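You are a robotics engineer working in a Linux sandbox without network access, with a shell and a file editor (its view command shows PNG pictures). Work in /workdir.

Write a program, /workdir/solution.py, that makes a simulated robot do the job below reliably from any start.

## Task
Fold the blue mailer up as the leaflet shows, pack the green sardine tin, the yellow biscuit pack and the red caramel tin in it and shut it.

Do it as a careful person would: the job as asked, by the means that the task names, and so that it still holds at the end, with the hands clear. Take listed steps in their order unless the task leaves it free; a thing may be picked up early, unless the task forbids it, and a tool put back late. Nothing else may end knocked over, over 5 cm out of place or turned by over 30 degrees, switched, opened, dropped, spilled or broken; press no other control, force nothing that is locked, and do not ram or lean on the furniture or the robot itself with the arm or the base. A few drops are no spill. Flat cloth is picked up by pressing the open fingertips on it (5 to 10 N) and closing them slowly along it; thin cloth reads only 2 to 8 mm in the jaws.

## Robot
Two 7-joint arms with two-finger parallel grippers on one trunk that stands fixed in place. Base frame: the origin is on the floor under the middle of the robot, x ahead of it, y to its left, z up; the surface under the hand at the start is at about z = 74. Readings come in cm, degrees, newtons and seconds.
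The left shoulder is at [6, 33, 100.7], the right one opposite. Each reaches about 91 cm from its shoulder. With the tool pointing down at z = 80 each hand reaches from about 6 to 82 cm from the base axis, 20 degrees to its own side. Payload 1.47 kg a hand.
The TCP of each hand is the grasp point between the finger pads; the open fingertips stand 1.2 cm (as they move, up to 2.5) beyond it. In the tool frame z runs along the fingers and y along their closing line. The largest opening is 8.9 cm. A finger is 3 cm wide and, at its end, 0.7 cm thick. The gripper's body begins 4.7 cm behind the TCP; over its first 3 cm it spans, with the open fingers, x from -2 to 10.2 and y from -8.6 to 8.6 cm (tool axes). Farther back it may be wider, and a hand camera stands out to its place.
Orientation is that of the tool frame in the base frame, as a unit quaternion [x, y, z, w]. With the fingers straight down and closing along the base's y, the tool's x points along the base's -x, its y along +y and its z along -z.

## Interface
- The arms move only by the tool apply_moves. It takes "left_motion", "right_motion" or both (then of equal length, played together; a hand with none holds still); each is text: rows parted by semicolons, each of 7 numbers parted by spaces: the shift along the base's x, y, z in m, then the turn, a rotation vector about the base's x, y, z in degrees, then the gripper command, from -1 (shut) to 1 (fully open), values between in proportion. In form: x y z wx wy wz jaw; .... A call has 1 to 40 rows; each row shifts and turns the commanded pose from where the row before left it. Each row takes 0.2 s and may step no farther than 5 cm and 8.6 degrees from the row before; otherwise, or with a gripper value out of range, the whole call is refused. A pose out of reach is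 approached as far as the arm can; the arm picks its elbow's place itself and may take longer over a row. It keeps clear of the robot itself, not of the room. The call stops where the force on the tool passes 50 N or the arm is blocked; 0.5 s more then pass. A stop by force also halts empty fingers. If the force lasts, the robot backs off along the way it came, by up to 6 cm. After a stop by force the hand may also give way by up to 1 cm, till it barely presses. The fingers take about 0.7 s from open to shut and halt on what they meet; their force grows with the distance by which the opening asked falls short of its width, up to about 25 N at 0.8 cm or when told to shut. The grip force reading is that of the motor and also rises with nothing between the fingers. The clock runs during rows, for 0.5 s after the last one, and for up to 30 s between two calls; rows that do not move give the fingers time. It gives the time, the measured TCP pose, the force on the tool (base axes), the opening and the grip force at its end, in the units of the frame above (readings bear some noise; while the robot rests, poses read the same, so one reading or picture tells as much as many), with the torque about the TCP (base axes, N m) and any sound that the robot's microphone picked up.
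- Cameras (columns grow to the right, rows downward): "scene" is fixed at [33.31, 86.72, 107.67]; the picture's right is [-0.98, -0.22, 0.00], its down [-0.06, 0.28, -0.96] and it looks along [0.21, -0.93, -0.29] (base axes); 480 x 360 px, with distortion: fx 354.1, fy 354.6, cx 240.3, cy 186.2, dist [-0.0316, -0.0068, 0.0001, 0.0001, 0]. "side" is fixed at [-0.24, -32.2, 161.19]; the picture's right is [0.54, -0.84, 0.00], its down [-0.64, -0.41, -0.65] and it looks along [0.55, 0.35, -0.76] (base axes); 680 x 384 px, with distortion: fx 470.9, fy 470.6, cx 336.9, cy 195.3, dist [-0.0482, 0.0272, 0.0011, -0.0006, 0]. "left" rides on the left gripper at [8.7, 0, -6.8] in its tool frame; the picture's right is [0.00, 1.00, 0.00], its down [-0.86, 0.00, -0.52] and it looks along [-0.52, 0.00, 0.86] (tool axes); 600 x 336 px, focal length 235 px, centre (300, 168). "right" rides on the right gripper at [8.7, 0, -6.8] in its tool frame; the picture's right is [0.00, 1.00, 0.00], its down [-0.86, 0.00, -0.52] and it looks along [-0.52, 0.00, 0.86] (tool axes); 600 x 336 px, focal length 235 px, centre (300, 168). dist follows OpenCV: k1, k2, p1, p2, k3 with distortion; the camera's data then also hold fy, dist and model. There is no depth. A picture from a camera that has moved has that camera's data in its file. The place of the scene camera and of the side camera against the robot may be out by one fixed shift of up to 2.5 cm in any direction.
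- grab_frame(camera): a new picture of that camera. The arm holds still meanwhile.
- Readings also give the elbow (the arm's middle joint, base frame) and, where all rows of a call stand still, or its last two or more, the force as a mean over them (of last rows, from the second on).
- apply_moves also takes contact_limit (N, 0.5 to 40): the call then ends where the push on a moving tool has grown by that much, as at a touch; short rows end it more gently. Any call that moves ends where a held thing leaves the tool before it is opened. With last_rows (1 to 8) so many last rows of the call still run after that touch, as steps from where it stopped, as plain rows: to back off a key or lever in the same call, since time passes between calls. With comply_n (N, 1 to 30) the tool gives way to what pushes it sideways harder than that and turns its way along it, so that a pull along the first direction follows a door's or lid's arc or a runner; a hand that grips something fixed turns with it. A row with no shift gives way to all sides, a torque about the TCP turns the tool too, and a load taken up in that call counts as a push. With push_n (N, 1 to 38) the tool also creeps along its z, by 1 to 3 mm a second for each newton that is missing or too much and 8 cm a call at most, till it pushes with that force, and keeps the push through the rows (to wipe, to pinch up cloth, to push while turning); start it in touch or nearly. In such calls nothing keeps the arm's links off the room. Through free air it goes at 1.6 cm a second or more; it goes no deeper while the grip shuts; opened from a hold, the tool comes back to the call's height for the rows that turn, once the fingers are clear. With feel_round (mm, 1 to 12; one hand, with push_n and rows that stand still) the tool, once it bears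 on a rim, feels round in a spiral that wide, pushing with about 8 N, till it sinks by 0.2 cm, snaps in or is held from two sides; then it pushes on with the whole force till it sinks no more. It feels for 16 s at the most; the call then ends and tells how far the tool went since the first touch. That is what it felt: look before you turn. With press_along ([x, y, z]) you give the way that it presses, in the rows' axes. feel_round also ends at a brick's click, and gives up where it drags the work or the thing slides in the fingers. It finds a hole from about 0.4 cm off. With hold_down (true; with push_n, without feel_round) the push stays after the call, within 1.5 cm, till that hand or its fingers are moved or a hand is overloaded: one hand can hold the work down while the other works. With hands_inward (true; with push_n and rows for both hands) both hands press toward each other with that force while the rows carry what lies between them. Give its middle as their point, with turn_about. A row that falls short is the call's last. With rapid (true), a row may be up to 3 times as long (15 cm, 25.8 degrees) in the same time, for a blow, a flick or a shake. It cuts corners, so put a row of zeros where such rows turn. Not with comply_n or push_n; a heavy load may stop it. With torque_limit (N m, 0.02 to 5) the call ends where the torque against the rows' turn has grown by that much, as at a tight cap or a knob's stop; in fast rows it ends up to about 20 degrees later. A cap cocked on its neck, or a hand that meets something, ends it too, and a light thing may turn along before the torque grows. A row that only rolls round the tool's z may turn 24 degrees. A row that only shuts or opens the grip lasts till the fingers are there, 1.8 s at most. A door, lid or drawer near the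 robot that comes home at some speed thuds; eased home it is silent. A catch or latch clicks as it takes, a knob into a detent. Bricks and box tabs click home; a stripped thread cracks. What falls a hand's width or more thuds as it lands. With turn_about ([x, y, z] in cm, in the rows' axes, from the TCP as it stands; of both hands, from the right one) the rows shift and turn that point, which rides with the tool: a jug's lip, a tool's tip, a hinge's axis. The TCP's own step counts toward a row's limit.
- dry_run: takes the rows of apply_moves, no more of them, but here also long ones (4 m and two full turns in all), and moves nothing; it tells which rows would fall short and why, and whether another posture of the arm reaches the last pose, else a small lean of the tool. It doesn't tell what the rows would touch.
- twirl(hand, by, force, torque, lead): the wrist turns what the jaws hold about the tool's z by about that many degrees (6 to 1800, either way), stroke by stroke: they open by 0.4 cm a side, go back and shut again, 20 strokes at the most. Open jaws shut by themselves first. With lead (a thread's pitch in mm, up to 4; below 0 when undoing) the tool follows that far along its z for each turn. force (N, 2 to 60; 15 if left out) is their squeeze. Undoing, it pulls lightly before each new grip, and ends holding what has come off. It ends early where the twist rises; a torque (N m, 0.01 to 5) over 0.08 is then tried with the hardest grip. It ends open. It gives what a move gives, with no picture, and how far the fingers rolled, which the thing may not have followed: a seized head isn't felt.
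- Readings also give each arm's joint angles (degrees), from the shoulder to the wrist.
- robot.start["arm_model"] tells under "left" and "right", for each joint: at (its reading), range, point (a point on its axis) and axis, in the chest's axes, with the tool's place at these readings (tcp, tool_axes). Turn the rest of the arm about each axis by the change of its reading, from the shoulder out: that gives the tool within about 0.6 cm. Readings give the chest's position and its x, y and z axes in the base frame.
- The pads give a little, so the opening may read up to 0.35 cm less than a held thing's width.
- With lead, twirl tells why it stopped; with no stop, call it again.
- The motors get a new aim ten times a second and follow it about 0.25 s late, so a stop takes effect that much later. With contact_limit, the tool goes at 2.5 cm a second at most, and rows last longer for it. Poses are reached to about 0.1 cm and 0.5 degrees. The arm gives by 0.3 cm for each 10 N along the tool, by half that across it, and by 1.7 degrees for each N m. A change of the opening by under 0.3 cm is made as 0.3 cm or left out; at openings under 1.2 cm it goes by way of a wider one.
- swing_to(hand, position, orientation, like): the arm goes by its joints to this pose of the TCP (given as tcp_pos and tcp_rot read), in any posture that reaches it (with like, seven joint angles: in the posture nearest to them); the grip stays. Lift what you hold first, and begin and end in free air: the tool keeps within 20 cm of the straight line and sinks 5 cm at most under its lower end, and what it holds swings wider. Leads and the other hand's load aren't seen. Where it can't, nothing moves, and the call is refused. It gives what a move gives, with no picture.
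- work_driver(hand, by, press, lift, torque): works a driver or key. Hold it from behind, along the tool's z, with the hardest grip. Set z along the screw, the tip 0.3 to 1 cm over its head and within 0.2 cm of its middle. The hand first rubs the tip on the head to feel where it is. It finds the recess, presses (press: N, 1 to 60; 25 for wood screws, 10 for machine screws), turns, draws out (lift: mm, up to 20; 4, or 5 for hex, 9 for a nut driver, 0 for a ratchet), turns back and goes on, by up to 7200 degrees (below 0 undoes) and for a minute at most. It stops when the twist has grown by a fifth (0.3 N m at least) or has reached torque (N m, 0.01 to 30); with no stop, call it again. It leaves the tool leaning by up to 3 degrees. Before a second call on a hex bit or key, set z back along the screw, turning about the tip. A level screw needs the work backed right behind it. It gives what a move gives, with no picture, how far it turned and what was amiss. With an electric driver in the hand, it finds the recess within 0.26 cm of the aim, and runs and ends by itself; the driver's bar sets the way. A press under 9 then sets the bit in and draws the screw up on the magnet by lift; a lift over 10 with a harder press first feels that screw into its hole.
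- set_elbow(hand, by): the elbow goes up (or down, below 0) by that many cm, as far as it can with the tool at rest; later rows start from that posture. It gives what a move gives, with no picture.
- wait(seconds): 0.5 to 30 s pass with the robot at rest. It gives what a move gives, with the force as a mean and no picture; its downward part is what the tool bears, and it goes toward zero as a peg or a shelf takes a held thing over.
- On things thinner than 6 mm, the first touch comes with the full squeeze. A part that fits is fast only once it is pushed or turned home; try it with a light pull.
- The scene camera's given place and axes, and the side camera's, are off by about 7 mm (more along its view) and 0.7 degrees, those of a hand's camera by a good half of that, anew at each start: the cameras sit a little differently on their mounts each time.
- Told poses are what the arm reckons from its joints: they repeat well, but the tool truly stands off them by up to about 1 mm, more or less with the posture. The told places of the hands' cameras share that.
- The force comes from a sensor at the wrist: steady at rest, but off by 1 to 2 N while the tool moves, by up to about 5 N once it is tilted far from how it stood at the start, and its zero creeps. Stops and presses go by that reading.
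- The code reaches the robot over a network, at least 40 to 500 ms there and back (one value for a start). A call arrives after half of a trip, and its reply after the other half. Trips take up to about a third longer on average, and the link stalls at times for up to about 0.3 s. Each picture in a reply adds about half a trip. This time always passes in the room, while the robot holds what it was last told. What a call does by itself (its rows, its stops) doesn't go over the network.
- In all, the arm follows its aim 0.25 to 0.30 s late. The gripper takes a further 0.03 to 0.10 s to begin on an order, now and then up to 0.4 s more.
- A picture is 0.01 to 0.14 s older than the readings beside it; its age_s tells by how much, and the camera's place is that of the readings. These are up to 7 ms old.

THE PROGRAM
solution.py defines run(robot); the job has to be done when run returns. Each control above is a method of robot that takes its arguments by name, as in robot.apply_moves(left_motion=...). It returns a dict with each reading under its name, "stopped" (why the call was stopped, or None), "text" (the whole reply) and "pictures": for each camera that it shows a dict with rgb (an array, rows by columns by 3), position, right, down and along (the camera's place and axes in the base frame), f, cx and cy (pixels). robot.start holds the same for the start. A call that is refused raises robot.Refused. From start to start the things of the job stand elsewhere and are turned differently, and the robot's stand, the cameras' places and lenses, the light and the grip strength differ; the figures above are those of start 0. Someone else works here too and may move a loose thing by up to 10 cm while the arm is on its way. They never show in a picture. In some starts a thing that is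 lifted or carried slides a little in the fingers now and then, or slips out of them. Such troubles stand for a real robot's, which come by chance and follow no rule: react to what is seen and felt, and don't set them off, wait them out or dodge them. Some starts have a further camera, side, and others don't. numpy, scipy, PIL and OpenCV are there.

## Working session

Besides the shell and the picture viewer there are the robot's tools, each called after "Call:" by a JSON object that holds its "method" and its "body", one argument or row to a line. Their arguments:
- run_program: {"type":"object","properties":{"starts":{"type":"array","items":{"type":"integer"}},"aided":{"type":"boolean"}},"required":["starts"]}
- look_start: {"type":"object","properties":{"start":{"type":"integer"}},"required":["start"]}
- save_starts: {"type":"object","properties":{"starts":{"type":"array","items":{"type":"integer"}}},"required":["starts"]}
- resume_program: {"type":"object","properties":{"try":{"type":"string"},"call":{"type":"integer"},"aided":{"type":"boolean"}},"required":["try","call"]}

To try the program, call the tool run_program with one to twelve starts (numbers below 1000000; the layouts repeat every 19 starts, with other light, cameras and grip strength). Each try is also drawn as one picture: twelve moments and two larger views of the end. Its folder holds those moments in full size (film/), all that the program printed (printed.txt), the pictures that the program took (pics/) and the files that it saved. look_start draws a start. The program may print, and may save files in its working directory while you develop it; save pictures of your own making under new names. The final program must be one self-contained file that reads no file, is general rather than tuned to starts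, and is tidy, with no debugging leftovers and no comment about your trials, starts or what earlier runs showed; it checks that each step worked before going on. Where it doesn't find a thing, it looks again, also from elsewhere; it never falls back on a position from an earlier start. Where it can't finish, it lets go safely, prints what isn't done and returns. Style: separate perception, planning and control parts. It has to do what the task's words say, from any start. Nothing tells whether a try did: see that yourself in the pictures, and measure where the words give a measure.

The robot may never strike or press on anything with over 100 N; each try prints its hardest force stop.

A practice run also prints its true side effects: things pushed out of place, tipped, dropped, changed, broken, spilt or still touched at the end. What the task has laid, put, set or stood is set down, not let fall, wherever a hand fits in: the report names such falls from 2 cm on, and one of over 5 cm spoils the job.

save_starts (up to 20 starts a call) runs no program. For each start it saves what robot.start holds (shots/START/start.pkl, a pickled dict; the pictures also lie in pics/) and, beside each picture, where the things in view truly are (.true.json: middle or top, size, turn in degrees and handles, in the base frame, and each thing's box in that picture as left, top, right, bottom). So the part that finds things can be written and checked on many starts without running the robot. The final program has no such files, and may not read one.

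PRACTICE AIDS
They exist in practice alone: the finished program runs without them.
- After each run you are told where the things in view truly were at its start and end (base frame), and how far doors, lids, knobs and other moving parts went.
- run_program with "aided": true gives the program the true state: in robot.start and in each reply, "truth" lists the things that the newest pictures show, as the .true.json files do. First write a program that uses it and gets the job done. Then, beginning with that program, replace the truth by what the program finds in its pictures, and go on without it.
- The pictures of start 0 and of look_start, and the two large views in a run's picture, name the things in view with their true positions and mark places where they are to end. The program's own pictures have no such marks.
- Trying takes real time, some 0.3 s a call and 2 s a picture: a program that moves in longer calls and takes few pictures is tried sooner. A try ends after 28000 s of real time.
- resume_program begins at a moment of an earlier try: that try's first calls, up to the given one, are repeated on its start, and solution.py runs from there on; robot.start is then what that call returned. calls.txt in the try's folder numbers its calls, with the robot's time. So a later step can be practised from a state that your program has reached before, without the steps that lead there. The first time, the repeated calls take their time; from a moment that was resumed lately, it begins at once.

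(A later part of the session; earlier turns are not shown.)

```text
truly, parts that move: blue mailer front wall turns from 90 (shut) to 0 (open) degrees: 0 at the start, 0 to 136.4 on the way, 89.3 at the end; blue mailer right outer wall turns from 90 (shut) to 0 (open) degrees: 0 at the start, 0 to 90.4 on the way, 89.6 at the end; blue mailer right front ear turns from 90 (shut) to 0 (open) degrees: -0 at the start, -3.4 to 150.9 on the way, 89.6 at the end; blue mailer back wall turns from 90 (shut) to 0 (open) degrees: -0 at the start, -0 to 91 on the way, 91 at the end; blue mailer left outer wall turns from 90 (shut) to 0 (open) degrees: -0 at the start, -0 to 90.4 on the way, 89.7 at the end; blue mailer left front ear turns from 90 (shut) to 0 (open) degrees: -0 at the start, -3.4 to 153.1 on the way, 89.6 at the end; blue mailer right wall top turns from 90 (shut) to 0 (open) degrees: 0 at the start, -1.3 to 91.8 on the way, 88.7 at the end; blue mailer right back ear turns from 90 (shut) to 0 (open) degrees: 0 at the start, -5.1 to 147.7 on the way, 89.6 at the end
The mailer is folded, packed and shut.

start 42: the program ran to its end; ended at 1042 s after 448 calls; force stops 0; side effects: none; picture: runs/077_start42/film.png
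truly, at the start (base frame, cm): blue mailer middle [45.2, 1.8, 74.1], turned -125.0 degrees; green sardine tin middle [35.4, -43.0, 76.0], turned -53.0 degrees; blue mailer inside top [45.5, 1.6, 74.3], turned -125.0 degrees; yellow biscuit pack middle [43.0, -37.3, 76.0], turned -53.0 degrees; red caramel tin middle [50.4, -31.7, 76.0], turned -53.0 degrees; goods board middle [43.4, -37.0, 74.5], turned -53.0 degrees; blue mailer back wall middle [53.7, -4.2, 74.1], turned to -0.0 degrees (shut 90.0, open 0.0); blue mailer lid middle [62.1, -10.1, 74.1], turned to 0.0 degrees (shut 90.0, open 0.0); blue mailer left back ear middle [61.4, 6.9, 74.1], turned to 0.0 degrees (shut 90.0, open 0.0); blue mailer right back ear middle [45.8, -15.1, 74.1], turned to 0.0 degrees (shut 90.0, open 0.0); blue mailer left outer wall middle [53.6, 13.7, 74.1], turned to 0.0 degrees (shut 90.0, open 0.0); blue mailer left lid wing middle [69.3, 0.1, 74.1], turned to 0.0 degrees (shut 90.0, open 0.0); blue mailer right outer wall middle [36.8, -10.1, 74.1], turned to 0.0 degrees (shut 90.0, open 0.0); blue mailer right lid wing middle [54.9, -20.4, 74.1], turned to 0.0 degrees (shut 90.0, open 0.0); blue mailer front wall middle [36.7, 7.8, 74.1], turned to 0.0 degrees (shut 90.0, open 0.0); blue mailer left wall top middle [56.0, 17.1, 74.1], turned to 0.0 degrees (shut 90.0, open 0.0)
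truly, at the end (base frame, cm): blue mailer middle [47.4, 19.1, 74.1], turned -96.0 degrees; green sardine tin middle [47.3, 13.8, 75.3], turned -6.0 degrees; blue mailer inside top [47.8, 19.1, 74.3], turned -96.0 degrees; yellow biscuit pack middle [47.7, 24.7, 75.3], turned 0.0 degrees; red caramel tin middle [47.7, 19.3, 75.3], turned -39.0 degrees; goods board middle [43.4, -37.0, 74.5], turned -53.0 degrees; blue mailer right wall top middle [46.4, 8.7, 81.7], turned to 87.5 degrees (shut 90.0, open 0.0); blue mailer left wall top middle [48.5, 29.6, 81.7], turned to 79.0 degrees (shut 90.0, open 0.0); blue mailer left front ear middle [44.8, 30.0, 77.8], turned to 89.6 degrees (shut 90.0, open 0.0); blue mailer right outer wall middle [46.4, 8.3, 77.9], turned to 89.6 degrees (shut 90.0, open 0.0); blue mailer right front ear middle [42.7, 9.0, 77.8], turned to 89.6 degrees (shut 90.0, open 0.0); blue mailer left outer wall middle [48.5, 29.9, 77.9], turned to 89.7 degrees (shut 90.0, open 0.0); blue mailer right inner wall middle [46.4, 9.1, 78.0], turned to 91.9 degrees (shut 90.0, open 0.0); blue mailer right lid wing middle [46.5, 9.6, 78.6], turned to 92.1 degrees (shut 90.0, open 0.0); blue mailer left inner wall middle [48.4, 29.2, 78.1], turned to 100.4 degrees (shut 90.0, open 0.0); blue mailer left lid wing middle [48.4, 28.7, 78.6], turned to 92.5 degrees (shut 90.0, open 0.0)
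truly, parts that move: blue mailer back wall turns from 90 (shut) to 0 (open) degrees: -0 at the start, -0 to 91 on the way, 91 at the end; blue mailer lid turns from 90 (shut) to 0 (open) degrees: 0 at the start, -9 to 90.8 on the way, 90.7 at the end; blue mailer left back ear turns from 90 (shut) to 0 (open) degrees: 0 at the start, -5.3 to 148.3 on the way, 89.6 at the end; blue mailer right back ear turns from 90 (shut) to 0 (open) degrees: 0 at the start, -5.3 to 148.3 on the way, 89.6 at the end; blue mailer left outer wall turns from 90 (shut) to 0 (open) degrees: 0 at the start, 0 to 90.4 on the way, 89.7 at the end; blue mailer left lid wing turns from 90 (shut) to 0 (open) degrees: 0 at the start, -0.5 to 163.4 on the way, 92.5 at the end; blue mailer right outer wall turns from 90 (shut) to 0 (open) degrees: 0 at the start, 0 to 90.4 on the way, 89.6 at the end; blue mailer right lid wing turns from 90 (shut) to 0 (open) degrees: 0 at the start, -17.4 to 163.3 on the way, 92.1 at the end
The mailer is folded, packed and shut.

start 43: the program ran to its end; ended at 1002 s after 443 calls; force stops 0; side effects: none; picture: runs/077_start43/film.png
truly, at the start (base frame, cm): blue mailer middle [38.6, 23.3, 74.1], turned -72.0 degrees; green sardine tin middle [51.7, -31.4, 76.0], turned 31.0 degrees; blue mailer inside top [39.0, 23.4, 74.3], turned -72.0 degrees; yellow biscuit pack middle [46.8, -23.2, 76.0], turned 31.0 degrees; red caramel tin middle [42.1, -15.3, 76.0], turned 31.0 degrees; blue mailer back wall middle [48.5, 26.5, 74.1], turned to -0.0 degrees (shut 90.0, open 0.0); blue mailer right back ear middle [52.6, 13.6, 74.1], turned to 0.0 degrees (shut 90.0, open 0.0); goods board middle [46.6, -22.8, 74.5], turned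 31.0 degrees; blue mailer lid middle [58.3, 29.7, 74.1], turned to -0.0 degrees (shut 90.0, open 0.0); blue mailer right outer wall middle [43.1, 9.4, 74.1], turned to 0.0 degrees (shut 90.0, open 0.0); blue mailer right lid wing middle [62.2, 17.8, 74.1], turned to 0.0 degrees (shut 90.0, open 0.0); blue mailer left back ear middle [44.2, 39.3, 74.1], turned to 0.0 degrees (shut 90.0, open 0.0); blue mailer right wall top middle [44.4, 5.5, 74.1], turned to 0.0 degrees (shut 90.0, open 0.0); blue mailer front wall middle [28.8, 20.1, 74.1], turned to 0.0 degrees (shut 90.0, open 0.0); blue mailer left lid wing middle [54.5, 41.6, 74.1], turned to 0.0 degrees (shut 90.0, open 0.0); blue mailer right inner wall middle [45.6, 1.7, 74.1], turned to 0.0 degrees (shut 90.0, open 0.0)
truly, at the end (base frame, cm): blue mailer middle [46.9, 19.2, 74.1], turned -96.0 degrees; green sardine tin middle [46.9, 13.8, 75.3], turned 175.0 degrees; blue mailer inside top [47.2, 19.2, 74.3], turned -96.0 degrees; yellow biscuit pack middle [47.6, 24.9, 75.3], turned 172.0 degrees; red caramel tin middle [47.1, 19.5, 75.3], turned 25.0 degrees; goods board middle [46.6, -22.8, 74.5], turned 31.0 degrees; blue mailer right wall top middle [45.8, 8.7, 81.7], turned to 86.9 degrees (shut 90.0, open 0.0); blue mailer left wall top middle [47.9, 29.7, 81.7], turned to 78.9 degrees (shut 90.0, open 0.0); blue mailer left front ear middle [44.2, 30.0, 77.8], turned to 89.6 degrees (shut 90.0, open 0.0); blue mailer right outer wall middle [45.8, 8.4, 77.9], turned to 89.6 degrees (shut 90.0, open 0.0); blue mailer left outer wall middle [47.9, 30.0, 77.9], turned to 89.7 degrees (shut 90.0, open 0.0); blue mailer right inner wall middle [45.9, 9.1, 78.0], turned to 92.6 degrees (shut 90.0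, open 0.0); blue mailer right lid wing middle [46.0, 9.6, 78.7], turned to 91.5 degrees (shut 90.0, open 0.0); blue mailer left inner wall middle [47.8, 29.3, 78.1], turned to 100.4 degrees (shut 90.0, open 0.0); blue mailer right back ear middle [49.4, 8.4, 77.7], turned to 89.6 degrees (shut 90.0, open 0.0); blue mailer left lid wing middle [47.8, 28.8, 78.7], turned to 91.9 degrees (shut 90.0, open 0.0)
truly, parts that move: blue mailer back wall turns from 90 (shut) to 0 (open) degrees: -0 at the start, -0 to 91 on the way, 91 at the end; blue mailer right back ear turns from 90 (shut) to 0 (open) degrees: 0 at the start, -4.9 to 147.3 on the way, 89.6 at the end; blue mailer lid turns from 90 (shut) to 0 (open) degrees: -0 at the start, -10.2 to 90.4 on the way, 90.4 at the end; blue mailer right outer wall turns from 90 (shut) to 0 (open) degrees: 0 at the start, 0 to 90.4 on the way, 89.6 at the end; blue mailer right lid wing turns from 90 (shut) to 0 (open) degrees: 0 at the start, -14.8 to 162.6 on the way, 91.5 at the end; blue mailer left back ear turns from 90 (shut) to 0 (open) degrees: 0 at the start, -4.9 to 149.8 on the way, 89.6 at the end; blue mailer right wall top turns from 90 (shut) to 0 (open) degrees: 0 at the start, -1.3 to 89.3 on the way, 86.9 at the end; blue mailer front wall turns from 90 (shut) to 0 (open) degrees: 0 at the start, 0 to 136.3 on the way, 89.3 at the end
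The mailer is folded, packed and shut.

start 44: the program ran to its end; ended at 1120 s after 467 calls; force stops 0; side effects: none; picture: runs/077_start44/film.png
truly, at the start (base frame, cm): blue mailer middle [45.3, 34.0, 74.1], turned -109.0 degrees; green sardine tin middle [45.3, -3.2, 76.0], turned -144.0 degrees; blue mailer inside top [45.7, 33.9, 74.3], turned -109.0 degrees; yellow biscuit pack middle [50.8, -10.9, 76.0], turned -144.0 degrees; red caramel tin middle [56.3, -18.5, 76.0], turned -144.0 degrees; goods board middle [51.1, -11.3, 74.5], turned -144.0 degrees; blue mailer right inner wall middle [37.7, 12.6, 74.1], turned to 0.0 degrees (shut 90.0, open 0.0); blue mailer right outer wall middle [40.5, 20.3, 74.1], turned to 0.0 degrees (shut 90.0, open 0.0); blue mailer right front ear middle [31.1, 24.7, 74.1], turned to -0.0 degrees (shut 90.0, open 0.0); blue mailer right wall top middle [39.1, 16.4, 74.1], turned to 0.0 degrees (shut 90.0, open 0.0); blue mailer front wall middle [35.5, 37.5, 74.1], turned to 0.0 degrees (shut 90.0, open 0.0); blue mailer right back ear middle [50.5, 17.9, 74.1], turned to 0.0 degrees (shut 90.0, open 0.0); blue mailer right lid wing middle [60.7, 15.3, 74.1], turned to 0.0 degrees (shut 90.0, open 0.0); blue mailer back wall middle [55.1, 30.6, 74.1], turned to -0.0 degrees (shut 90.0, open 0.0); blue mailer left front ear middle [40.1, 50.2, 74.1], turned to -0.0 degrees (shut 90.0, open 0.0); blue mailer left outer wall middle [50.2, 47.8, 74.1], turned to 0.0 degrees (shut 90.0, open 0.0)
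truly, at the end (base frame, cm): blue mailer middle [47.2, 19.3, 74.1], turned -95.0 degrees; green sardine tin middle [47.4, 13.9, 75.3], turned 169.0 degrees; blue mailer inside top [47.6, 19.3, 74.3], turned -95.0 degrees; yellow biscuit pack middle [47.5, 25.4, 75.3], turned -6.0 degrees; red caramel tin middle [47.5, 19.6, 75.3], turned -154.0 degrees; goods board middle [51.1, -11.3, 74.5], turned -144.0 degrees; blue mailer right wall top middle [46.3, 8.9, 81.7], turned to 87.5 degrees (shut 90.0, open 0.0); blue mailer left wall top middle [48.2, 29.8, 81.7], turned to 79.9 degrees (shut 90.0, open 0.0); blue mailer left front ear middle [44.5, 30.1, 77.8], turned to 89.6 degrees (shut 90.0, open 0.0); blue mailer right outer wall middle [46.3, 8.5, 77.9], turned to 89.6 degrees (shut 90.0, open 0.0); blue mailer right front ear middle [42.6, 9.2, 77.8], turned to 89.6 degrees (shut 90.0, open 0.0); blue mailer left outer wall middle [48.2, 30.1, 77.9], turned to 89.7 degrees (shut 90.0, open 0.0); blue mailer right inner wall middle [46.3, 9.2, 78.0], turned to 92.0 degrees (shut 90.0, open 0.0); blue mailer right lid wing middle [46.4, 9.8, 78.7], turned to 92.4 degrees (shut 90.0, open 0.0); blue mailer left inner wall middle [48.2, 29.4, 78.1], turned to 99.5 degrees (shut 90.0, open 0.0); blue mailer left lid wing middle [48.1, 28.9, 78.7], turned to 92.7 degrees (shut 90.0, open 0.0)
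truly, parts that move: blue mailer right inner wall turns from 90 (shut) to 0 (open) degrees: 0 at the start, 0 to 137.1 on the way, 92 at the end; blue mailer right outer wall turns from 90 (shut) to 0 (open) degrees: 0 at the start, 0 to 90.4 on the way, 89.6 at the end; blue mailer right front ear turns from 90 (shut) to 0 (open) degrees: -0 at the start, -2.4 to 150.8 on the way, 89.6 at the end; blue mailer right wall top turns from 90 (shut) to 0 (open) degrees: 0 at the start, -0.3 to 89.2 on the way, 87.5 at the end; blue mailer front wall turns from 90 (shut) to 0 (open) degrees: 0 at the start, 0 to 135.7 on the way, 89.3 at the end; blue mailer right back ear turns from 90 (shut) to 0 (open) degrees: 0 at the start, -5.2 to 146.6 on the way, 89.6 at the end; blue mailer right lid wing turns from 90 (shut) to 0 (open) degrees: 0 at the start, -16.9 to 163.7 on the way, 92.4 at the end; blue mailer back wall turns from 90 (shut) to 0 (open) degrees: -0 at the start, -0 to 91 on the way, 91 at the end
The mailer is folded, packed and shut.

start 45: the program ran to its end; ended at 1011 s after 436 calls; force stops 0; side effects: none; picture: runs/077_start45/film.png
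truly, at the start (base frame, cm): blue mailer middle [53.8, 21.2, 74.1], turned -96.0 degrees; green sardine tin middle [47.0, -22.1, 76.0], turned -68.0 degrees; blue mailer inside top [54.2, 21.2, 74.3], turned -96.0 degrees; yellow biscuit pack middle [55.8, -18.5, 76.0], turned -68.0 degrees; red caramel tin middle [64.4, -15.0, 76.0], turned -68.0 degrees; goods board middle [56.2, -18.3, 74.5], turned -68.0 degrees; blue mailer front wall middle [43.5, 22.4, 74.1], turned to 0.0 degrees (shut 90.0, open 0.0); blue mailer right front ear middle [42.2, 8.9, 74.1], turned to -0.0 degrees (shut 90.0, open 0.0); blue mailer left front ear middle [45.1, 35.8, 74.1], turned to -0.0 degrees (shut 90.0, open 0.0); blue mailer right inner wall middle [51.4, -1.3, 74.1], turned to 0.0 degrees (shut 90.0, open 0.0); blue mailer right outer wall middle [52.3, 6.7, 74.1], turned to 0.0 degrees (shut 90.0, open 0.0); blue mailer right wall top middle [51.8, 2.7, 74.1], turned to 0.0 degrees (shut 90.0, open 0.0); blue mailer left outer wall middle [55.4, 35.8, 74.1], turned to 0.0 degrees (shut 90.0, open 0.0); blue mailer back wall middle [64.2, 20.1, 74.1], turned to -0.0 degrees (shut 90.0, open 0.0); blue mailer left wall top middle [55.8, 39.8, 74.1], turned to 0.0 degrees (shut 90.0, open 0.0); blue mailer right back ear middle [62.6, 6.7, 74.1], turned to 0.0 degrees (shut 90.0, open 0.0)
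truly, at the end (base frame, cm): blue mailer middle [46.9, 18.9, 74.1], turned -96.0 degrees; green sardine tin middle [46.8, 13.7, 75.3], turned -6.0 degrees; blue mailer inside top [47.3, 18.9, 74.3], turned -96.0 degrees; yellow biscuit pack middle [47.5, 24.6, 75.3], turned -1.0 degrees; red caramel tin middle [47.0, 19.2, 75.3], turned -73.0 degrees; goods board middle [56.2, -18.3, 74.5], turned -68.0 degrees; blue mailer right wall top middle [45.8, 8.5, 81.7], turned to 78.3 degrees (shut 90.0, open 0.0); blue mailer left wall top middle [48.0, 29.4, 81.7], turned to 79.2 degrees (shut 90.0, open 0.0); blue mailer left front ear middle [44.4, 29.8, 77.8], turned to 89.6 degrees (shut 90.0, open 0.0); blue mailer right outer wall middle [45.8, 8.1, 77.9], turned to 89.7 degrees (shut 90.0, open 0.0); blue mailer right front ear middle [42.1, 8.9, 77.8], turned to 89.6 degrees (shut 90.0, open 0.0); blue mailer right inner wall middle [45.8, 8.8, 78.1], turned to 101.1 degrees (shut 90.0, open 0.0); blue mailer left outer wall middle [48.0, 29.7, 77.9], turned to 89.7 degrees (shut 90.0, open 0.0); blue mailer right lid wing middle [45.9, 9.4, 78.7], turned to 91.8 degrees (shut 90.0, open 0.0); blue mailer left inner wall middle [48.0, 29.0, 78.1], turned to 100.1 degrees (shut 90.0, open 0.0); blue mailer right back ear middle [49.3, 8.1, 77.7], turned to 89.6 degrees (shut 90.0, open 0.0)
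truly, parts that move: blue mailer front wall turns from 90 (shut) to 0 (open) degrees: 0 at the start, 0 to 135.6 on the way, 89.3 at the end; blue mailer right front ear turns from 90 (shut) to 0 (open) degrees: -0 at the start, -2.2 to 152.2 on the way, 89.6 at the end; blue mailer left front ear turns from 90 (shut) to 0 (open) degrees: -0 at the start, -2.2 to 151.2 on the way, 89.6 at the end; blue mailer right inner wall turns from 90 (shut) to 0 (open) degrees: 0 at the start, 0 to 138.1 on the way, 101.1 at the end; blue mailer right outer wall turns from 90 (shut) to 0 (open) degrees: 0 at the start, 0 to 90.4 on the way, 89.7 at the end; blue mailer right wall top turns from 90 (shut) to 0 (open) degrees: 0 at the start, -1.1 to 80.5 on the way, 78.3 at the end; blue mailer left outer wall turns from 90 (shut) to 0 (open) degrees: 0 at the start, 0 to 90.4 on the way, 89.7 at the end; blue mailer back wall turns from 90 (shut) to 0 (open) degrees: -0 at the start, -0 to 91 on the way, 91 at the end
The mailer is folded, packed and shut.

start 46: the program ran to its end; ended at 989 s after 475 calls; force stops 0; side effects: none; picture: runs/077_start46/film.png
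truly, at the start (base frame, cm): blue mailer middle [48.8, 22.8, 74.1], turned -125.0 degrees; green sardine tin middle [59.4, -20.6, 76.0], turned 138.0 degrees; blue mailer inside top [49.1, 22.5, 74.3], turned -125.0 degrees; yellow biscuit pack middle [53.0, -27.6, 76.0], turned 138.0 degrees; red caramel tin middle [46.7, -34.5, 76.0], turned 138.0 degrees; goods board middle [52.7, -28.0, 74.5], turned 138.0 degrees; blue mailer right outer wall middle [40.4, 10.8, 74.1], turned to -0.0 degrees (shut 90.0, open 0.0); blue mailer right wall top middle [38.0, 7.5, 74.1], turned to 0.0 degrees (shut 90.0, open 0.0); blue mailer right front ear middle [32.6, 17.6, 74.1], turned to -0.0 degrees (shut 90.0, open 0.0); blue mailer right inner wall middle [35.7, 4.2, 74.1], turned to 0.0 degrees (shut 90.0, open 0.0); blue mailer right back ear middle [49.4, 5.8, 74.1], turned to 0.0 degrees (shut 90.0, open 0.0); blue mailer right lid wing middle [58.5, 0.6, 74.1], turned to 0.0 degrees (shut 90.0, open 0.0); blue mailer front wall middle [40.3, 28.7, 74.1], turned to 0.0 degrees (shut 90.0, open 0.0); blue mailer back wall middle [57.3, 16.8, 74.1], turned to -0.0 degrees (shut 90.0, open 0.0); blue mailer lid middle [65.7, 10.9, 74.1], turned to 0.0 degrees (shut 90.0, open 0.0); blue mailer tuck flap middle [73.8, 5.2, 74.1], turned to -0.0 degrees (shut 90.0, open 0.0)
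truly, at the end (base frame, cm): blue mailer middle [47.7, 19.1, 74.1], turned -96.0 degrees; green sardine tin middle [47.6, 13.9, 75.3], turned 167.0 degrees; blue mailer inside top [48.1, 19.0, 74.3], turned -96.0 degrees; yellow biscuit pack middle [48.2, 25.0, 75.3], turned 177.0 degrees; red caramel tin middle [48.0, 19.5, 75.3], turned 171.0 degrees; goods board middle [52.7, -28.0, 74.5], turned 138.0 degrees; blue mailer right wall top middle [46.6, 8.6, 81.7], turned to 79.3 degrees (shut 90.0, open 0.0); blue mailer left wall top middle [48.8, 29.5, 81.7], turned to 81.3 degrees (shut 90.0, open 0.0); blue mailer left front ear middle [45.2, 29.9, 77.8], turned to 89.6 degrees (shut 90.0, open 0.0); blue mailer right outer wall middle [46.6, 8.3, 77.9], turned to 89.7 degrees (shut 90.0, open 0.0); blue mailer right front ear middle [43.0, 9.0, 77.8], turned to 89.6 degrees (shut 90.0, open 0.0); blue mailer right inner wall middle [46.7, 9.0, 78.1], turned to 100.0 degrees (shut 90.0, open 0.0); blue mailer left outer wall middle [48.8, 29.8, 77.9], turned to 89.7 degrees (shut 90.0, open 0.0); blue mailer right lid wing middle [46.8, 9.4, 78.7], turned to 90.9 degrees (shut 90.0, open 0.0); blue mailer left inner wall middle [48.8, 29.1, 78.1], turned to 98.1 degrees (shut 90.0, open 0.0); blue mailer left lid wing middle [48.8, 28.7, 78.7], turned to 90.7 degrees (shut 90.0, open 0.0)
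truly, parts that move: blue mailer right outer wall turns from 90 (shut) to 0 (open) degrees: -0 at the start, -0 to 90.4 on the way, 89.7 at the end; blue mailer right wall top turns from 90 (shut) to 0 (open) degrees: 0 at the start, -1 to 81.2 on the way, 79.3 at the end; blue mailer right front ear turns from 90 (shut) to 0 (open) degrees: -0 at the start, -5.7 to 150.1 on the way, 89.6 at the end; blue mailer right inner wall turns from 90 (shut) to 0 (open) degrees: 0 at the start, 0 to 137.8 on the way, 100 at the end; blue mailer right back ear turns from 90 (shut) to 0 (open) degrees: 0 at the start, -5 to 149.1 on the way, 89.6 at the end; blue mailer right lid wing turns from 90 (shut) to 0 (open) degrees: 0 at the start, -18.6 to 162.3 on the way, 90.9 at the end; blue mailer front wall turns from 90 (shut) to 0 (open) degrees: 0 at the start, 0 to 137.8 on the way, 89.7 at the end; blue mailer back wall turns from 90 (shut) to 0 (open) degrees: -0 at the start, -0 to 91 on the way, 90.6 at the end
The mailer is folded, packed and shut.

start 47: the program ran to its end; ended at 1023 s after 442 calls; force stops 0; side effects: none; picture: runs/077_start47/film.png
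truly, at the start (base frame, cm): blue mailer middle [44.1, 11.0, 74.1], turned -110.0 degrees; green sardine tin middle [65.4, -26.4, 76.0], turned 127.0 degrees; blue mailer inside top [44.5, 10.9, 74.3], turned -110.0 degrees; yellow biscuit pack middle [57.9, -32.2, 76.0], turned 127.0 degrees; red caramel tin middle [50.5, -37.8, 76.0], turned 127.0 degrees; goods board middle [57.5, -32.5, 74.5], turned 127.0 degrees; blue mailer back wall middle [53.9, 7.5, 74.1], turned to -0.0 degrees (shut 90.0, open 0.0); blue mailer front wall middle [34.3, 14.6, 74.1], turned to 0.0 degrees (shut 90.0, open 0.0); blue mailer right outer wall middle [39.1, -2.7, 74.1], turned to 0.0 degrees (shut 90.0, open 0.0); blue mailer right back ear middle [49.2, -5.2, 74.1], turned to 0.0 degrees (shut 90.0, open 0.0); blue mailer left outer wall middle [49.0, 24.8, 74.1], turned to 0.0 degrees (shut 90.0, open 0.0); blue mailer right front ear middle [29.8, 1.8, 74.1], turned to -0.0 degrees (shut 90.0, open 0.0); blue mailer left back ear middle [58.3, 20.3, 74.1], turned to 0.0 degrees (shut 90.0, open 0.0); blue mailer right wall top middle [37.7, -6.5, 74.1], turned to 0.0 degrees (shut 90.0, open 0.0); blue mailer lid middle [63.5, 4.0, 74.1], turned to 0.0 degrees (shut 90.0, open 0.0); blue mailer left front ear middle [39.0, 27.2, 74.1], turned to -0.0 degrees (shut 90.0, open 0.0)
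truly, at the end (base frame, cm): blue mailer middle [47.2, 19.1, 74.1], turned -96.0 degrees; green sardine tin middle [47.2, 13.7, 75.3], turned 174.0 degrees; blue mailer inside top [47.6, 19.0, 74.3], turned -96.0 degrees; yellow biscuit pack middle [47.7, 24.7, 75.3], turned 172.0 degrees; red caramel tin middle [47.4, 19.5, 75.3], turned 162.0 degrees; goods board middle [57.5, -32.5, 74.5], turned 127.0 degrees; blue mailer right wall top middle [46.2, 8.6, 81.7], turned to 86.9 degrees (shut 90.0, open 0.0); blue mailer left wall top middle [48.3, 29.5, 81.7], turned to 79.6 degrees (shut 90.0, open 0.0); blue mailer left front ear middle [44.6, 29.9, 77.8], turned to 89.6 degrees (shut 90.0, open 0.0); blue mailer right outer wall middle [46.2, 8.3, 77.9], turned to 89.6 degrees (shut 90.0, open 0.0); blue mailer right front ear middle [42.5, 9.0, 77.8], turned to 89.6 degrees (shut 90.0, open 0.0); blue mailer left outer wall middle [48.3, 29.8, 77.9], turned to 89.7 degrees (shut 90.0, open 0.0); blue mailer right inner wall middle [46.2, 9.0, 78.0], turned to 92.6 degrees (shut 90.0, open 0.0); blue mailer right lid wing middle [46.4, 9.5, 78.6], turned to 91.9 degrees (shut 90.0, open 0.0); blue mailer left inner wall middle [48.2, 29.1, 78.1], turned to 99.8 degrees (shut 90.0, open 0.0); blue mailer right back ear middle [49.7, 8.2, 77.7], turned to 89.6 degrees (shut 90.0, open 0.0)
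truly, parts that move: blue mailer back wall turns from 90 (shut) to 0 (open) degrees: -0 at the start, -0 to 91 on the way, 91 at the end; blue mailer front wall turns from 90 (shut) to 0 (open) degrees: 0 at the start, 0 to 137.2 on the way, 89.3 at the end; blue mailer right outer wall turns from 90 (shut) to 0 (open) degrees: 0 at the start, 0 to 90.4 on the way, 89.6 at the end; blue mailer right back ear turns from 90 (shut) to 0 (open) degrees: 0 at the start, -5.1 to 149.2 on the way, 89.6 at the end; blue mailer left outer wall turns from 90 (shut) to 0 (open) degrees: 0 at the start, 0 to 90.4 on the way, 89.7 at the end; blue mailer right front ear turns from 90 (shut) to 0 (open) degrees: -0 at the start, -4.9 to 149.6 on the way, 89.6 at the end; blue mailer left back ear turns from 90 (shut) to 0 (open) degrees: 0 at the start, -5.1 to 148.7 on the way, 89.6 at the end; blue mailer right wall top turns from 90 (shut) to 0 (open) degrees: 0 at the start, -1.3 to 88.4 on the way, 86.9 at the end
The mailer is folded, packed and shut.

start 48: the program ran to its end; ended at 1921 s after 778 calls; force stops 0; side effects: none; picture: runs/077_start48/film.png
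truly, at the start (base frame, cm): blue mailer middle [42.2, 24.0, 74.1], turned -114.0 degrees; green sardine tin middle [36.0, -12.2, 76.0], turned 176.0 degrees; blue mailer inside top [42.5, 23.8, 74.3], turned -114.0 degrees; yellow biscuit pack middle [35.3, -21.6, 76.0], turned 176.0 degrees; red caramel tin middle [34.6, -30.9, 76.0], turned 176.0 degrees; goods board middle [35.3, -22.1, 74.5], turned 176.0 degrees; blue mailer front wall middle [32.7, 28.2, 74.1], turned to 0.0 degrees (shut 90.0, open 0.0); blue mailer back wall middle [51.6, 19.7, 74.1], turned to -0.0 degrees (shut 90.0, open 0.0); blue mailer right outer wall middle [36.1, 10.7, 74.1], turned to 0.0 degrees (shut 90.0, open 0.0); blue mailer right front ear middle [27.2, 15.9, 74.1], turned to -0.0 degrees (shut 90.0, open 0.0); blue mailer right back ear middle [46.0, 7.4, 74.1], turned to 0.0 degrees (shut 90.0, open 0.0); blue mailer left outer wall middle [48.2, 37.3, 74.1], turned to 0.0 degrees (shut 90.0, open 0.0); blue mailer right wall top middle [34.5, 6.9, 74.1], turned to 0.0 degrees (shut 90.0, open 0.0); blue mailer left front ear middle [38.4, 40.5, 74.1], turned to -0.0 degrees (shut 90.0, open 0.0); blue mailer right inner wall middle [32.8, 3.3, 74.1], turned to 0.0 degrees (shut 90.0, open 0.0); blue mailer left back ear middle [57.1, 32.1, 74.1], turned to 0.0 degrees (shut 90.0, open 0.0)
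truly, at the end (base frame, cm): blue mailer middle [47.0, 19.3, 74.1], turned -95.0 degrees; green sardine tin middle [47.0, 14.0, 75.3], turned 170.0 degrees; blue mailer inside top [47.4, 19.3, 74.3], turned -95.0 degrees; yellow biscuit pack middle [48.2, 25.0, 75.3], turned 174.0 degrees; red caramel tin middle [47.2, 19.7, 75.3], turned -169.0 degrees; goods board middle [35.3, -22.1, 74.5], turned 176.0 degrees; blue mailer right wall top middle [46.1, 8.8, 81.6], turned to 90.5 degrees (shut 90.0, open 0.0); blue mailer left wall top middle [48.0, 29.8, 81.7], turned to 79.1 degrees (shut 90.0, open 0.0); blue mailer right outer wall middle [46.0, 8.5, 77.9], turned to 89.6 degrees (shut 90.0, open 0.0); blue mailer left front ear middle [44.4, 30.1, 77.8], turned to 89.6 degrees (shut 90.0, open 0.0); blue mailer right front ear middle [42.4, 9.2, 77.8], turned to 89.6 degrees (shut 90.0, open 0.0); blue mailer right inner wall middle [46.1, 9.2, 77.9], turned to 88.9 degrees (shut 90.0, open 0.0); blue mailer right lid wing middle [46.2, 9.7, 78.6], turned to 91.8 degrees (shut 90.0, open 0.0); blue mailer left outer wall middle [48.0, 30.1, 77.9], turned to 89.7 degrees (shut 90.0, open 0.0); blue mailer right back ear middle [49.6, 8.5, 77.7], turned to 89.6 degrees (shut 90.0, open 0.0); blue mailer left inner wall middle [48.0, 29.4, 78.1], turned to 100.3 degrees (shut 90.0, open 0.0)
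truly, parts that move: blue mailer front wall turns from 90 (shut) to 0 (open) degrees: 0 at the start, 0 to 137 on the way, 89.3 at the end; blue mailer back wall turns from 90 (shut) to 0 (open) degrees: -0 at the start, -0 to 91 on the way, 91 at the end; blue mailer right outer wall turns from 90 (shut) to 0 (open) degrees: 0 at the start, 0 to 90.4 on the way, 89.6 at the end; blue mailer right front ear turns from 90 (shut) to 0 (open) degrees: -0 at the start, -4.5 to 153.2 on the way, 89.6 at the end; blue mailer right back ear turns from 90 (shut) to 0 (open) degrees: 0 at the start, -5.2 to 146 on the way, 89.6 at the end; blue mailer left outer wall turns from 90 (shut) to 0 (open) degrees: 0 at the start, 0 to 90.4 on the way, 89.7 at the end; blue mailer right wall top turns from 90 (shut) to 0 (open) degrees: 0 at the start, -0.2 to 93.1 on the way, 90.5 at the end; blue mailer left front ear turns from 90 (shut) to 0 (open) degrees: -0 at the start, -4.5 to 151.1 on the way, 89.6 at the end
The mailer is folded, packed and shut.
```

```bash
cd /workdir; ./S 077
```

```text
077_start39: survey:0 ffront:19 fback:62 pright:104 pleft:145 lright:189 lleft:221 plfor:245 ksardine:256 kbiscuit:290 kcaramel:321 flid:357 shutlid:403 end:426  t=968 real=1728
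077_start40: survey:0 ffront:19 fback:72 pright:116 pleft:157 lright:201 lleft:237 plfor:260 ksardine:271 kbiscuit:302 kcaramel:333 flid:375 shutlid:421 end:444  t=977 real=1786
077_start41: survey:0 ffront:19 fback:72 pright:114 pleft:155 lright:199 lleft:315 plfor:338 ksardine:349 kbiscuit:380 kcaramel:411 flid:459 shutlid:505 end:528  t=1385 real=2536
077_start42: survey:0 ffront:19 fback:73 pright:115 pleft:156 lright:200 lleft:239 plfor:264 ksardine:275 kbiscuit:306 kcaramel:337 flid:379 shutlid:425 end:448  t=1042 real=1881
077_start43: survey:0 ffront:19 fback:62 pright:104 pleft:145 lright:189 lleft:235 plfor:259 ksardine:270 kbiscuit:301 kcaramel:332 flid:374 shutlid:420 end:443  t=1002 real=1886
077_start44: survey:0 ffront:19 fback:81 pright:125 pleft:166 lright:210 lleft:248 plfor:273 ksardine:284 kbiscuit:315 kcaramel:346 flid:396 shutlid:444 end:467  t=1120 real=2067
077_start45: survey:0 ffront:19 fback:71 pright:115 pleft:156 lright:198 lleft:229 plfor:252 ksardine:263 kbiscuit:294 kcaramel:325 flid:367 shutlid:413 end:436  t=1011 real=1832
077_start46: survey:0 ffront:19 fback:85 pright:127 pleft:168 lright:212 lleft:243 plfor:270 ksardine:281 kbiscuit:312 kcaramel:343 flid:385 shutlid:431 end:475  t=989 real=1827
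077_start47: survey:0 ffront:19 fback:63 pright:113 pleft:154 lright:198 lleft:234 plfor:258 ksardine:269 kbiscuit:300 kcaramel:331 flid:373 shutlid:419 end:442  t=1023 real=1859
077_start48: survey:0 ffront:19 fback:72 pright:114 pleft:155 lright:199 lleft:570 plfor:594 ksardine:605 kbiscuit:636 kcaramel:667 flid:709 shutlid:755 end:778  t=1921 real=3493
```

View /workdir/runs/077_start48/film.png

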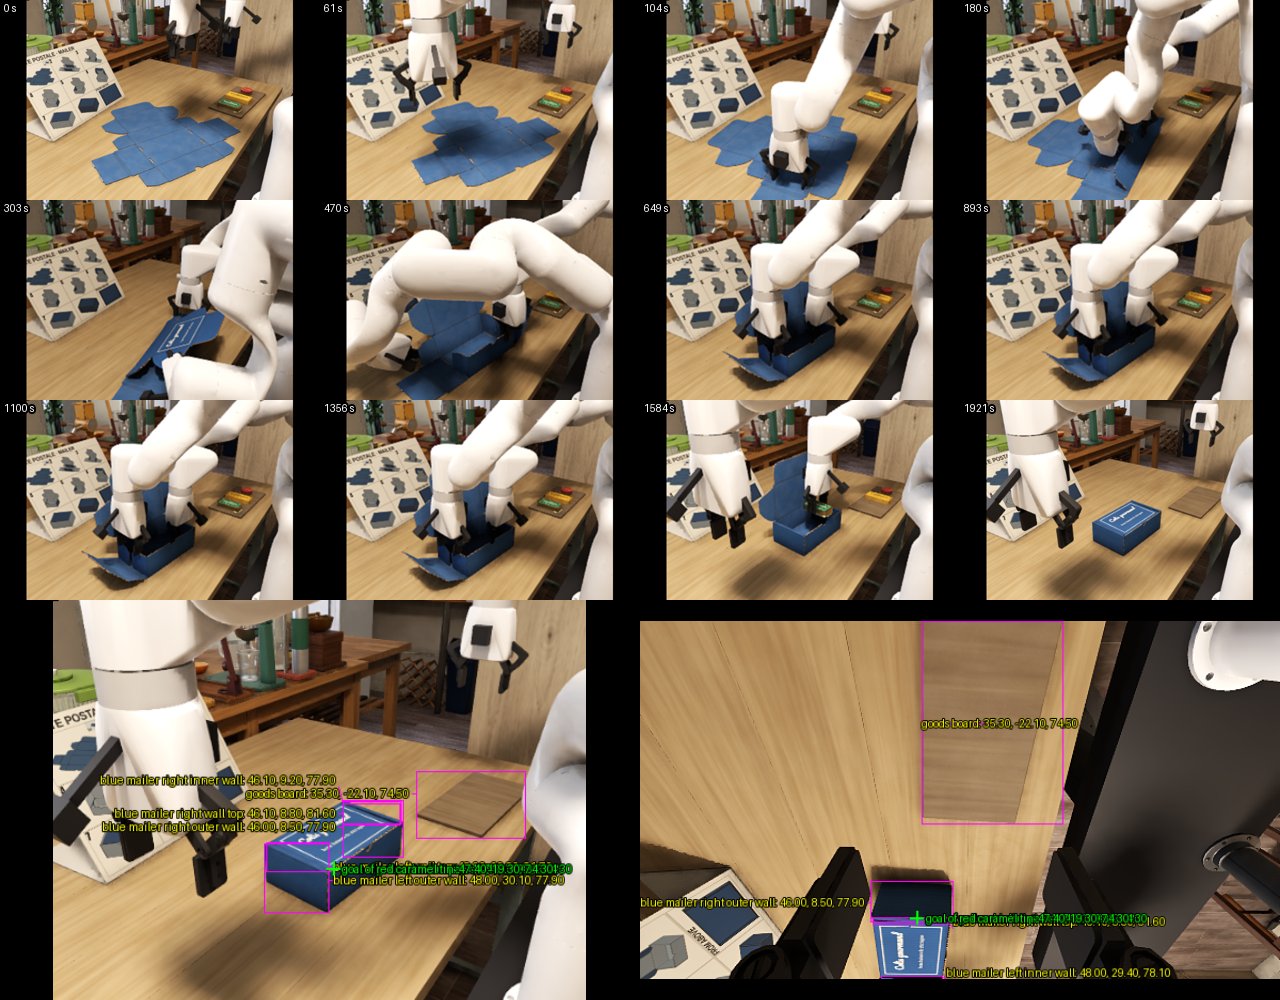

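```bash
cd /workdir; ./V 077_start48 199 275 170
```

```text
 fit#199 0.72 n134 err(-.01,.01) -0.2 F 83/90 (0.3s)
==== lock_right_side at #199 t=519 real=964
#200 lock_r l:(26.0,-10.0,21.7) f(-1,0,1) q[-35,-12,-2,128,0,65,44] r:f(2,-1,9)
#201 lock_r l:(10.9,2.0,9.0) f(0,0,1) w6.52 r:f(2,-1,10) | lo=34 
#202 lock_r l:(10.9,2.0,7.9) f(-1,0,1) w6.52 r:f(1,-1,8) | !! r6 TOUCH
#203 lock_r l:(11.0,.2,7.3) f(-1,2,6) w6.56 r:f(1,-1,10) | lw=0 
#204 lock_r l:(11.0,.2,7.3) f(-3,-1,15) w6.68 r:f(-1,1,9) | lbe=84 
#205 lock_r r:(6.5,-6.8,3.5) f(0,0,0) w4.00 l:f(-2,-1,15) | lo=29 
#206 lock_r r:(6.6,-6.8,11.8) f(0,0,-1) w4.00 l:f(-2,-1,15) | B=88 L=-7 
#207 lock_r r:(26.3,-10.1,20.9) f(0,0,0) w4.00 l:f(-2,-1,15)
#208 look r:(22.0,-8.0,24.8) f(0,0,0) q[49,5,9,104,-1,72,-127] l:f(-2,-1,14)
 fit#209 0.66 n119 err(-.16,-.10) 0.3 F 79/91 B 85/88 L -2/-8 (0.2s)
#210 lock_s r:(26.0,-10.0,22.0) f(0,0,-1) q[30,-17,23,136,24,44,-133] l:f(-1,-1,14)
#211 lock_s r:(28.0,-.0,4.5) f(0,0,0) w0.00 l:f(-2,-1,15)
#212 lock_s r:(11.7,-.0,11.7) f(1,0,1) l:f(-3,-2,16) | rbe=89 ro=87 rt=11 ri=33 
#213 lock_s r:(10.0,.0,4.5) f(-7,2,0) w2.08 l:f(-3,-2,16) | rfe=90 ro=90 rt=21 ri=136 
#215 lock_s r:(10.2,.1,2.0) f(-1,1,7) w1.72 l:f(-3,-2,15) | rt=44 ri=127 
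#216 lock_s r:(10.5,.1,1.7) f(3,0,5) w1.12 l:f(-3,-2,15) | rt=55 ri=123 
#217 lock_s r:(10.6,.1,1.2) f(2,1,6) w0.96 l:f(-3,-2,15) | rt=59 ri=120 
#218 lock_s r:(10.6,.1,1.0) f(0,0,6) w0.96 l:f(-3,-2,15)
#219 lock_s r:(10.6,.1,.9) f(4,-2,11) w0.96 l:f(-3,-1,15) | rt=61 
#220 lock_s r:(10.6,.1,.9) f(-1,0,13) w0.96 l:f(-3,-1,15) | ri=119 
#221 lock_s r:(10.6,.1,.9) f(1,-1,16) w0.96 l:f(-3,-1,15)
#222 lock_s r:(10.6,.1,.8) f(3,-2,20) w0.92 l:f(-3,-1,15) | rt=67 ri=113 
#223 lock_s r:(10.6,.1,.8) f(2,0,22) w0.96 l:f(-3,-1,15)
#224 lock_s r:(10.6,.1,.8) f(2,-1,25) w0.96 l:f(-3,-1,14)
#225 lock_s r:(10.6,.1,.8) f(3,-1,29) w1.00 l:f(-2,-1,14) | rt=70 ri=110 
#226 lock_s r:(10.6,.1,.8) f(3,-1,33) w1.00 l:f(-2,-1,14)
#227 lock_s r:(10.6,.1,.8) f(0,-1,35) w1.00 l:f(-2,-1,14)
#228 lock_s r:(10.6,.1,.6) f(0,-1,4) w0.96 l:f(-3,-2,15) | rt=89 ri=91 !! heard: click, click / r3 LEFT
#229 lock_s r:(10.6,.1,.6) f(-2,1,1) w0.96 l:f(-3,-2,15) | !! r5 LEFT
#230 lock_s r:(10.6,.1,.6) f(2,-1,3) w0.96 l:f(-2,-2,15) | !! r7 LEFT
#231 lock_s r:(10.6,.1,.6) f(2,-1,3) w0.92 l:f(-2,-2,15) | !! r6 LEFT
#232 lock_s r:(10.6,.1,.6) f(1,-2,4) w0.92 l:f(-2,-2,15) | !! r9 LEFT
#233 lock_s r:(10.6,.1,.6) f(1,-2,4) w0.96 l:f(-2,-2,15) | !! r6 LEFT
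#234 lock_s r:(10.6,.1,.6) f(0,-1,4) w0.92 l:f(-2,-2,15) | !! r10 LEFT
#235 lock_s r:(10.6,.1,.6) f(2,-2,5) w0.96 l:f(-2,-2,14) | !! r7 LEFT
#236 lock_s r:(10.6,.1,.6) f(2,-2,6) w0.92 l:f(-2,-2,15) | !! r8 LEFT
#237 lock_s r:(10.6,.1,.6) f(2,-1,6) w0.92 l:f(-2,-2,15) | !! r8 LEFT
#238 lock_s r:(10.6,.1,.6) f(2,-2,5) w0.96 l:f(-1,-2,15) | !! r7 LEFT
#239 lock_s r:(10.6,.1,.6) f(2,-1,6) w0.92 l:f(-2,-2,15) | !! r8 LEFT
#240 lock_s r:(10.6,.1,.6) f(2,-2,6) w0.92 l:f(-2,-2,15) | !! r8 LEFT
#241 lock_s r:(10.6,.1,.6) f(1,-1,6) w0.92 l:f(-2,-2,14) | !! r8 LEFT
#242 lock_s r:(10.6,.1,.6) f(2,-2,6) w0.96 l:f(-2,-2,15) | !! r7 LEFT
#243 lock_s r:(10.6,.1,.6) f(1,-1,6) w0.92 l:f(0,-2,15) | !! r8 LEFT
#244 lock_s r:(10.6,.1,.6) f(0,0,5) w0.96 l:f(0,-2,15) | !! r5 LEFT
#245 lock_s r:(10.6,.1,.6) f(2,-1,7) w0.96 l:f(0,-2,15) | !! r8 LEFT
#246 lock_s r:(10.6,.1,.6) f(1,-2,6) w0.92 l:f(0,-2,15) | !! r8 LEFT
#247 lock_s r:(10.6,.1,.6) f(2,-2,7) w0.96 l:f(0,-2,15) | !! r8 LEFT
#248 lock_s r:(10.6,.1,.6) f(2,-1,7) w0.96 l:f(0,-2,15) | !! r8 LEFT
#249 lock_s r:(10.6,.1,.6) f(2,-1,7) w0.96 l:f(0,-2,15) | !! r8 LEFT
#250 lock_s r:(10.6,.1,.6) f(2,-1,7) w0.96 l:f(-1,-2,15) | !! r8 LEFT
#251 lock_s r:(10.6,.1,.6) f(1,-1,7) w0.96 l:f(0,-2,15) | !! r8 LEFT
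#252 lock_s r:(10.6,.1,.6) f(1,-1,7) w0.96 l:f(0,-1,15) | !! r9 LEFT
#253 lock_s r:(10.6,.1,.6) f(1,-1,7) w0.96 l:f(0,-2,15) | !! r8 LEFT
#254 lock_s r:(10.6,.1,.6) f(1,-1,7) w0.96 l:f(-1,-2,15) | !! r9 LEFT
#255 lock_s r:(10.6,.1,.6) f(2,-1,7) w0.96 l:f(0,-1,15) | !! r7 LEFT
#256 lock_s r:(10.6,.1,.6) f(0,-1,6) w0.96 l:f(0,-1,15) | !! r10 LEFT
#257 lock_s r:(10.6,.1,.6) f(-1,0,5) w0.96 l:f(-1,-2,15) | !! r5 LEFT
#258 lock_s r:(10.6,.1,.6) f(1,-1,7) w0.96 l:f(-1,-2,15) | !! r10 LEFT
#259 lock_s r:(10.6,.1,.6) f(-1,0,5) w0.96 l:f(-1,-2,15) | !! r5 LEFT
#260 lock_s r:(10.6,.1,.6) f(1,-1,7) w0.96 l:f(0,-1,15) | !! r10 LEFT
#261 lock_s r:(10.6,.1,.6) f(1,-1,8) w0.96 l:f(-1,-2,16) | rt=91 ri=89 !! r8 LEFT
#262 lock_s r:(10.6,.1,.6) f(1,-2,7) w0.96 l:f(-1,-2,15) | !! r10 LEFT
#263 lock_s r:(10.6,.1,.6) f(1,-1,7) w0.96 l:f(-1,-2,15) | !! r8 LEFT
#264 lock_s r:(10.6,.1,.6) f(1,-1,7) w0.96 l:f(0,-2,15) | !! r9 LEFT
#265 lock_s r:(10.6,.1,.6) f(2,-1,8) w0.96 l:f(-1,-2,15) | !! r8 LEFT
#266 lock_s r:(10.6,.1,.6) f(1,-1,8) w0.96 l:f(-1,-2,15) | !! r9 LEFT
#267 lock_s r:(10.6,.1,.6) f(1,0,8) w0.96 l:f(-1,-2,15) | !! r9 LEFT
#268 lock_s r:(10.6,.1,.6) f(1,-1,8) w0.96 l:f(-1,-2,16) | !! r8 LEFT
#269 lock_s r:(10.6,.1,.6) f(1,-1,8) w0.96 l:f(-1,-2,16) | !! r8 LEFT
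#270 lock_s r:(10.6,.1,.6) f(1,-1,8) w0.96 l:f(-1,-2,16) | !! r8 LEFT
#271 lock_s r:(10.6,.1,.6) f(1,-1,8) w0.96 l:f(-1,-2,16) | !! r8 LEFT
#272 lock_s r:(10.6,.1,.6) f(1,-1,8) w0.96 l:f(-1,-1,15) | !! r9 LEFT
#273 lock_s r:(10.6,.1,.6) f(1,-1,8) w0.96 l:f(-1,-2,16) | !! r9 LEFT
#274 lock_s r:(10.6,.1,.6) f(1,-1,8) w0.96 l:f(-1,-1,15) | !! r9 LEFT
#275 lock_s r:(10.6,.1,.6) f(1,-1,8) w0.96 l:f(0,-1,15) | !! r9 LEFT
```

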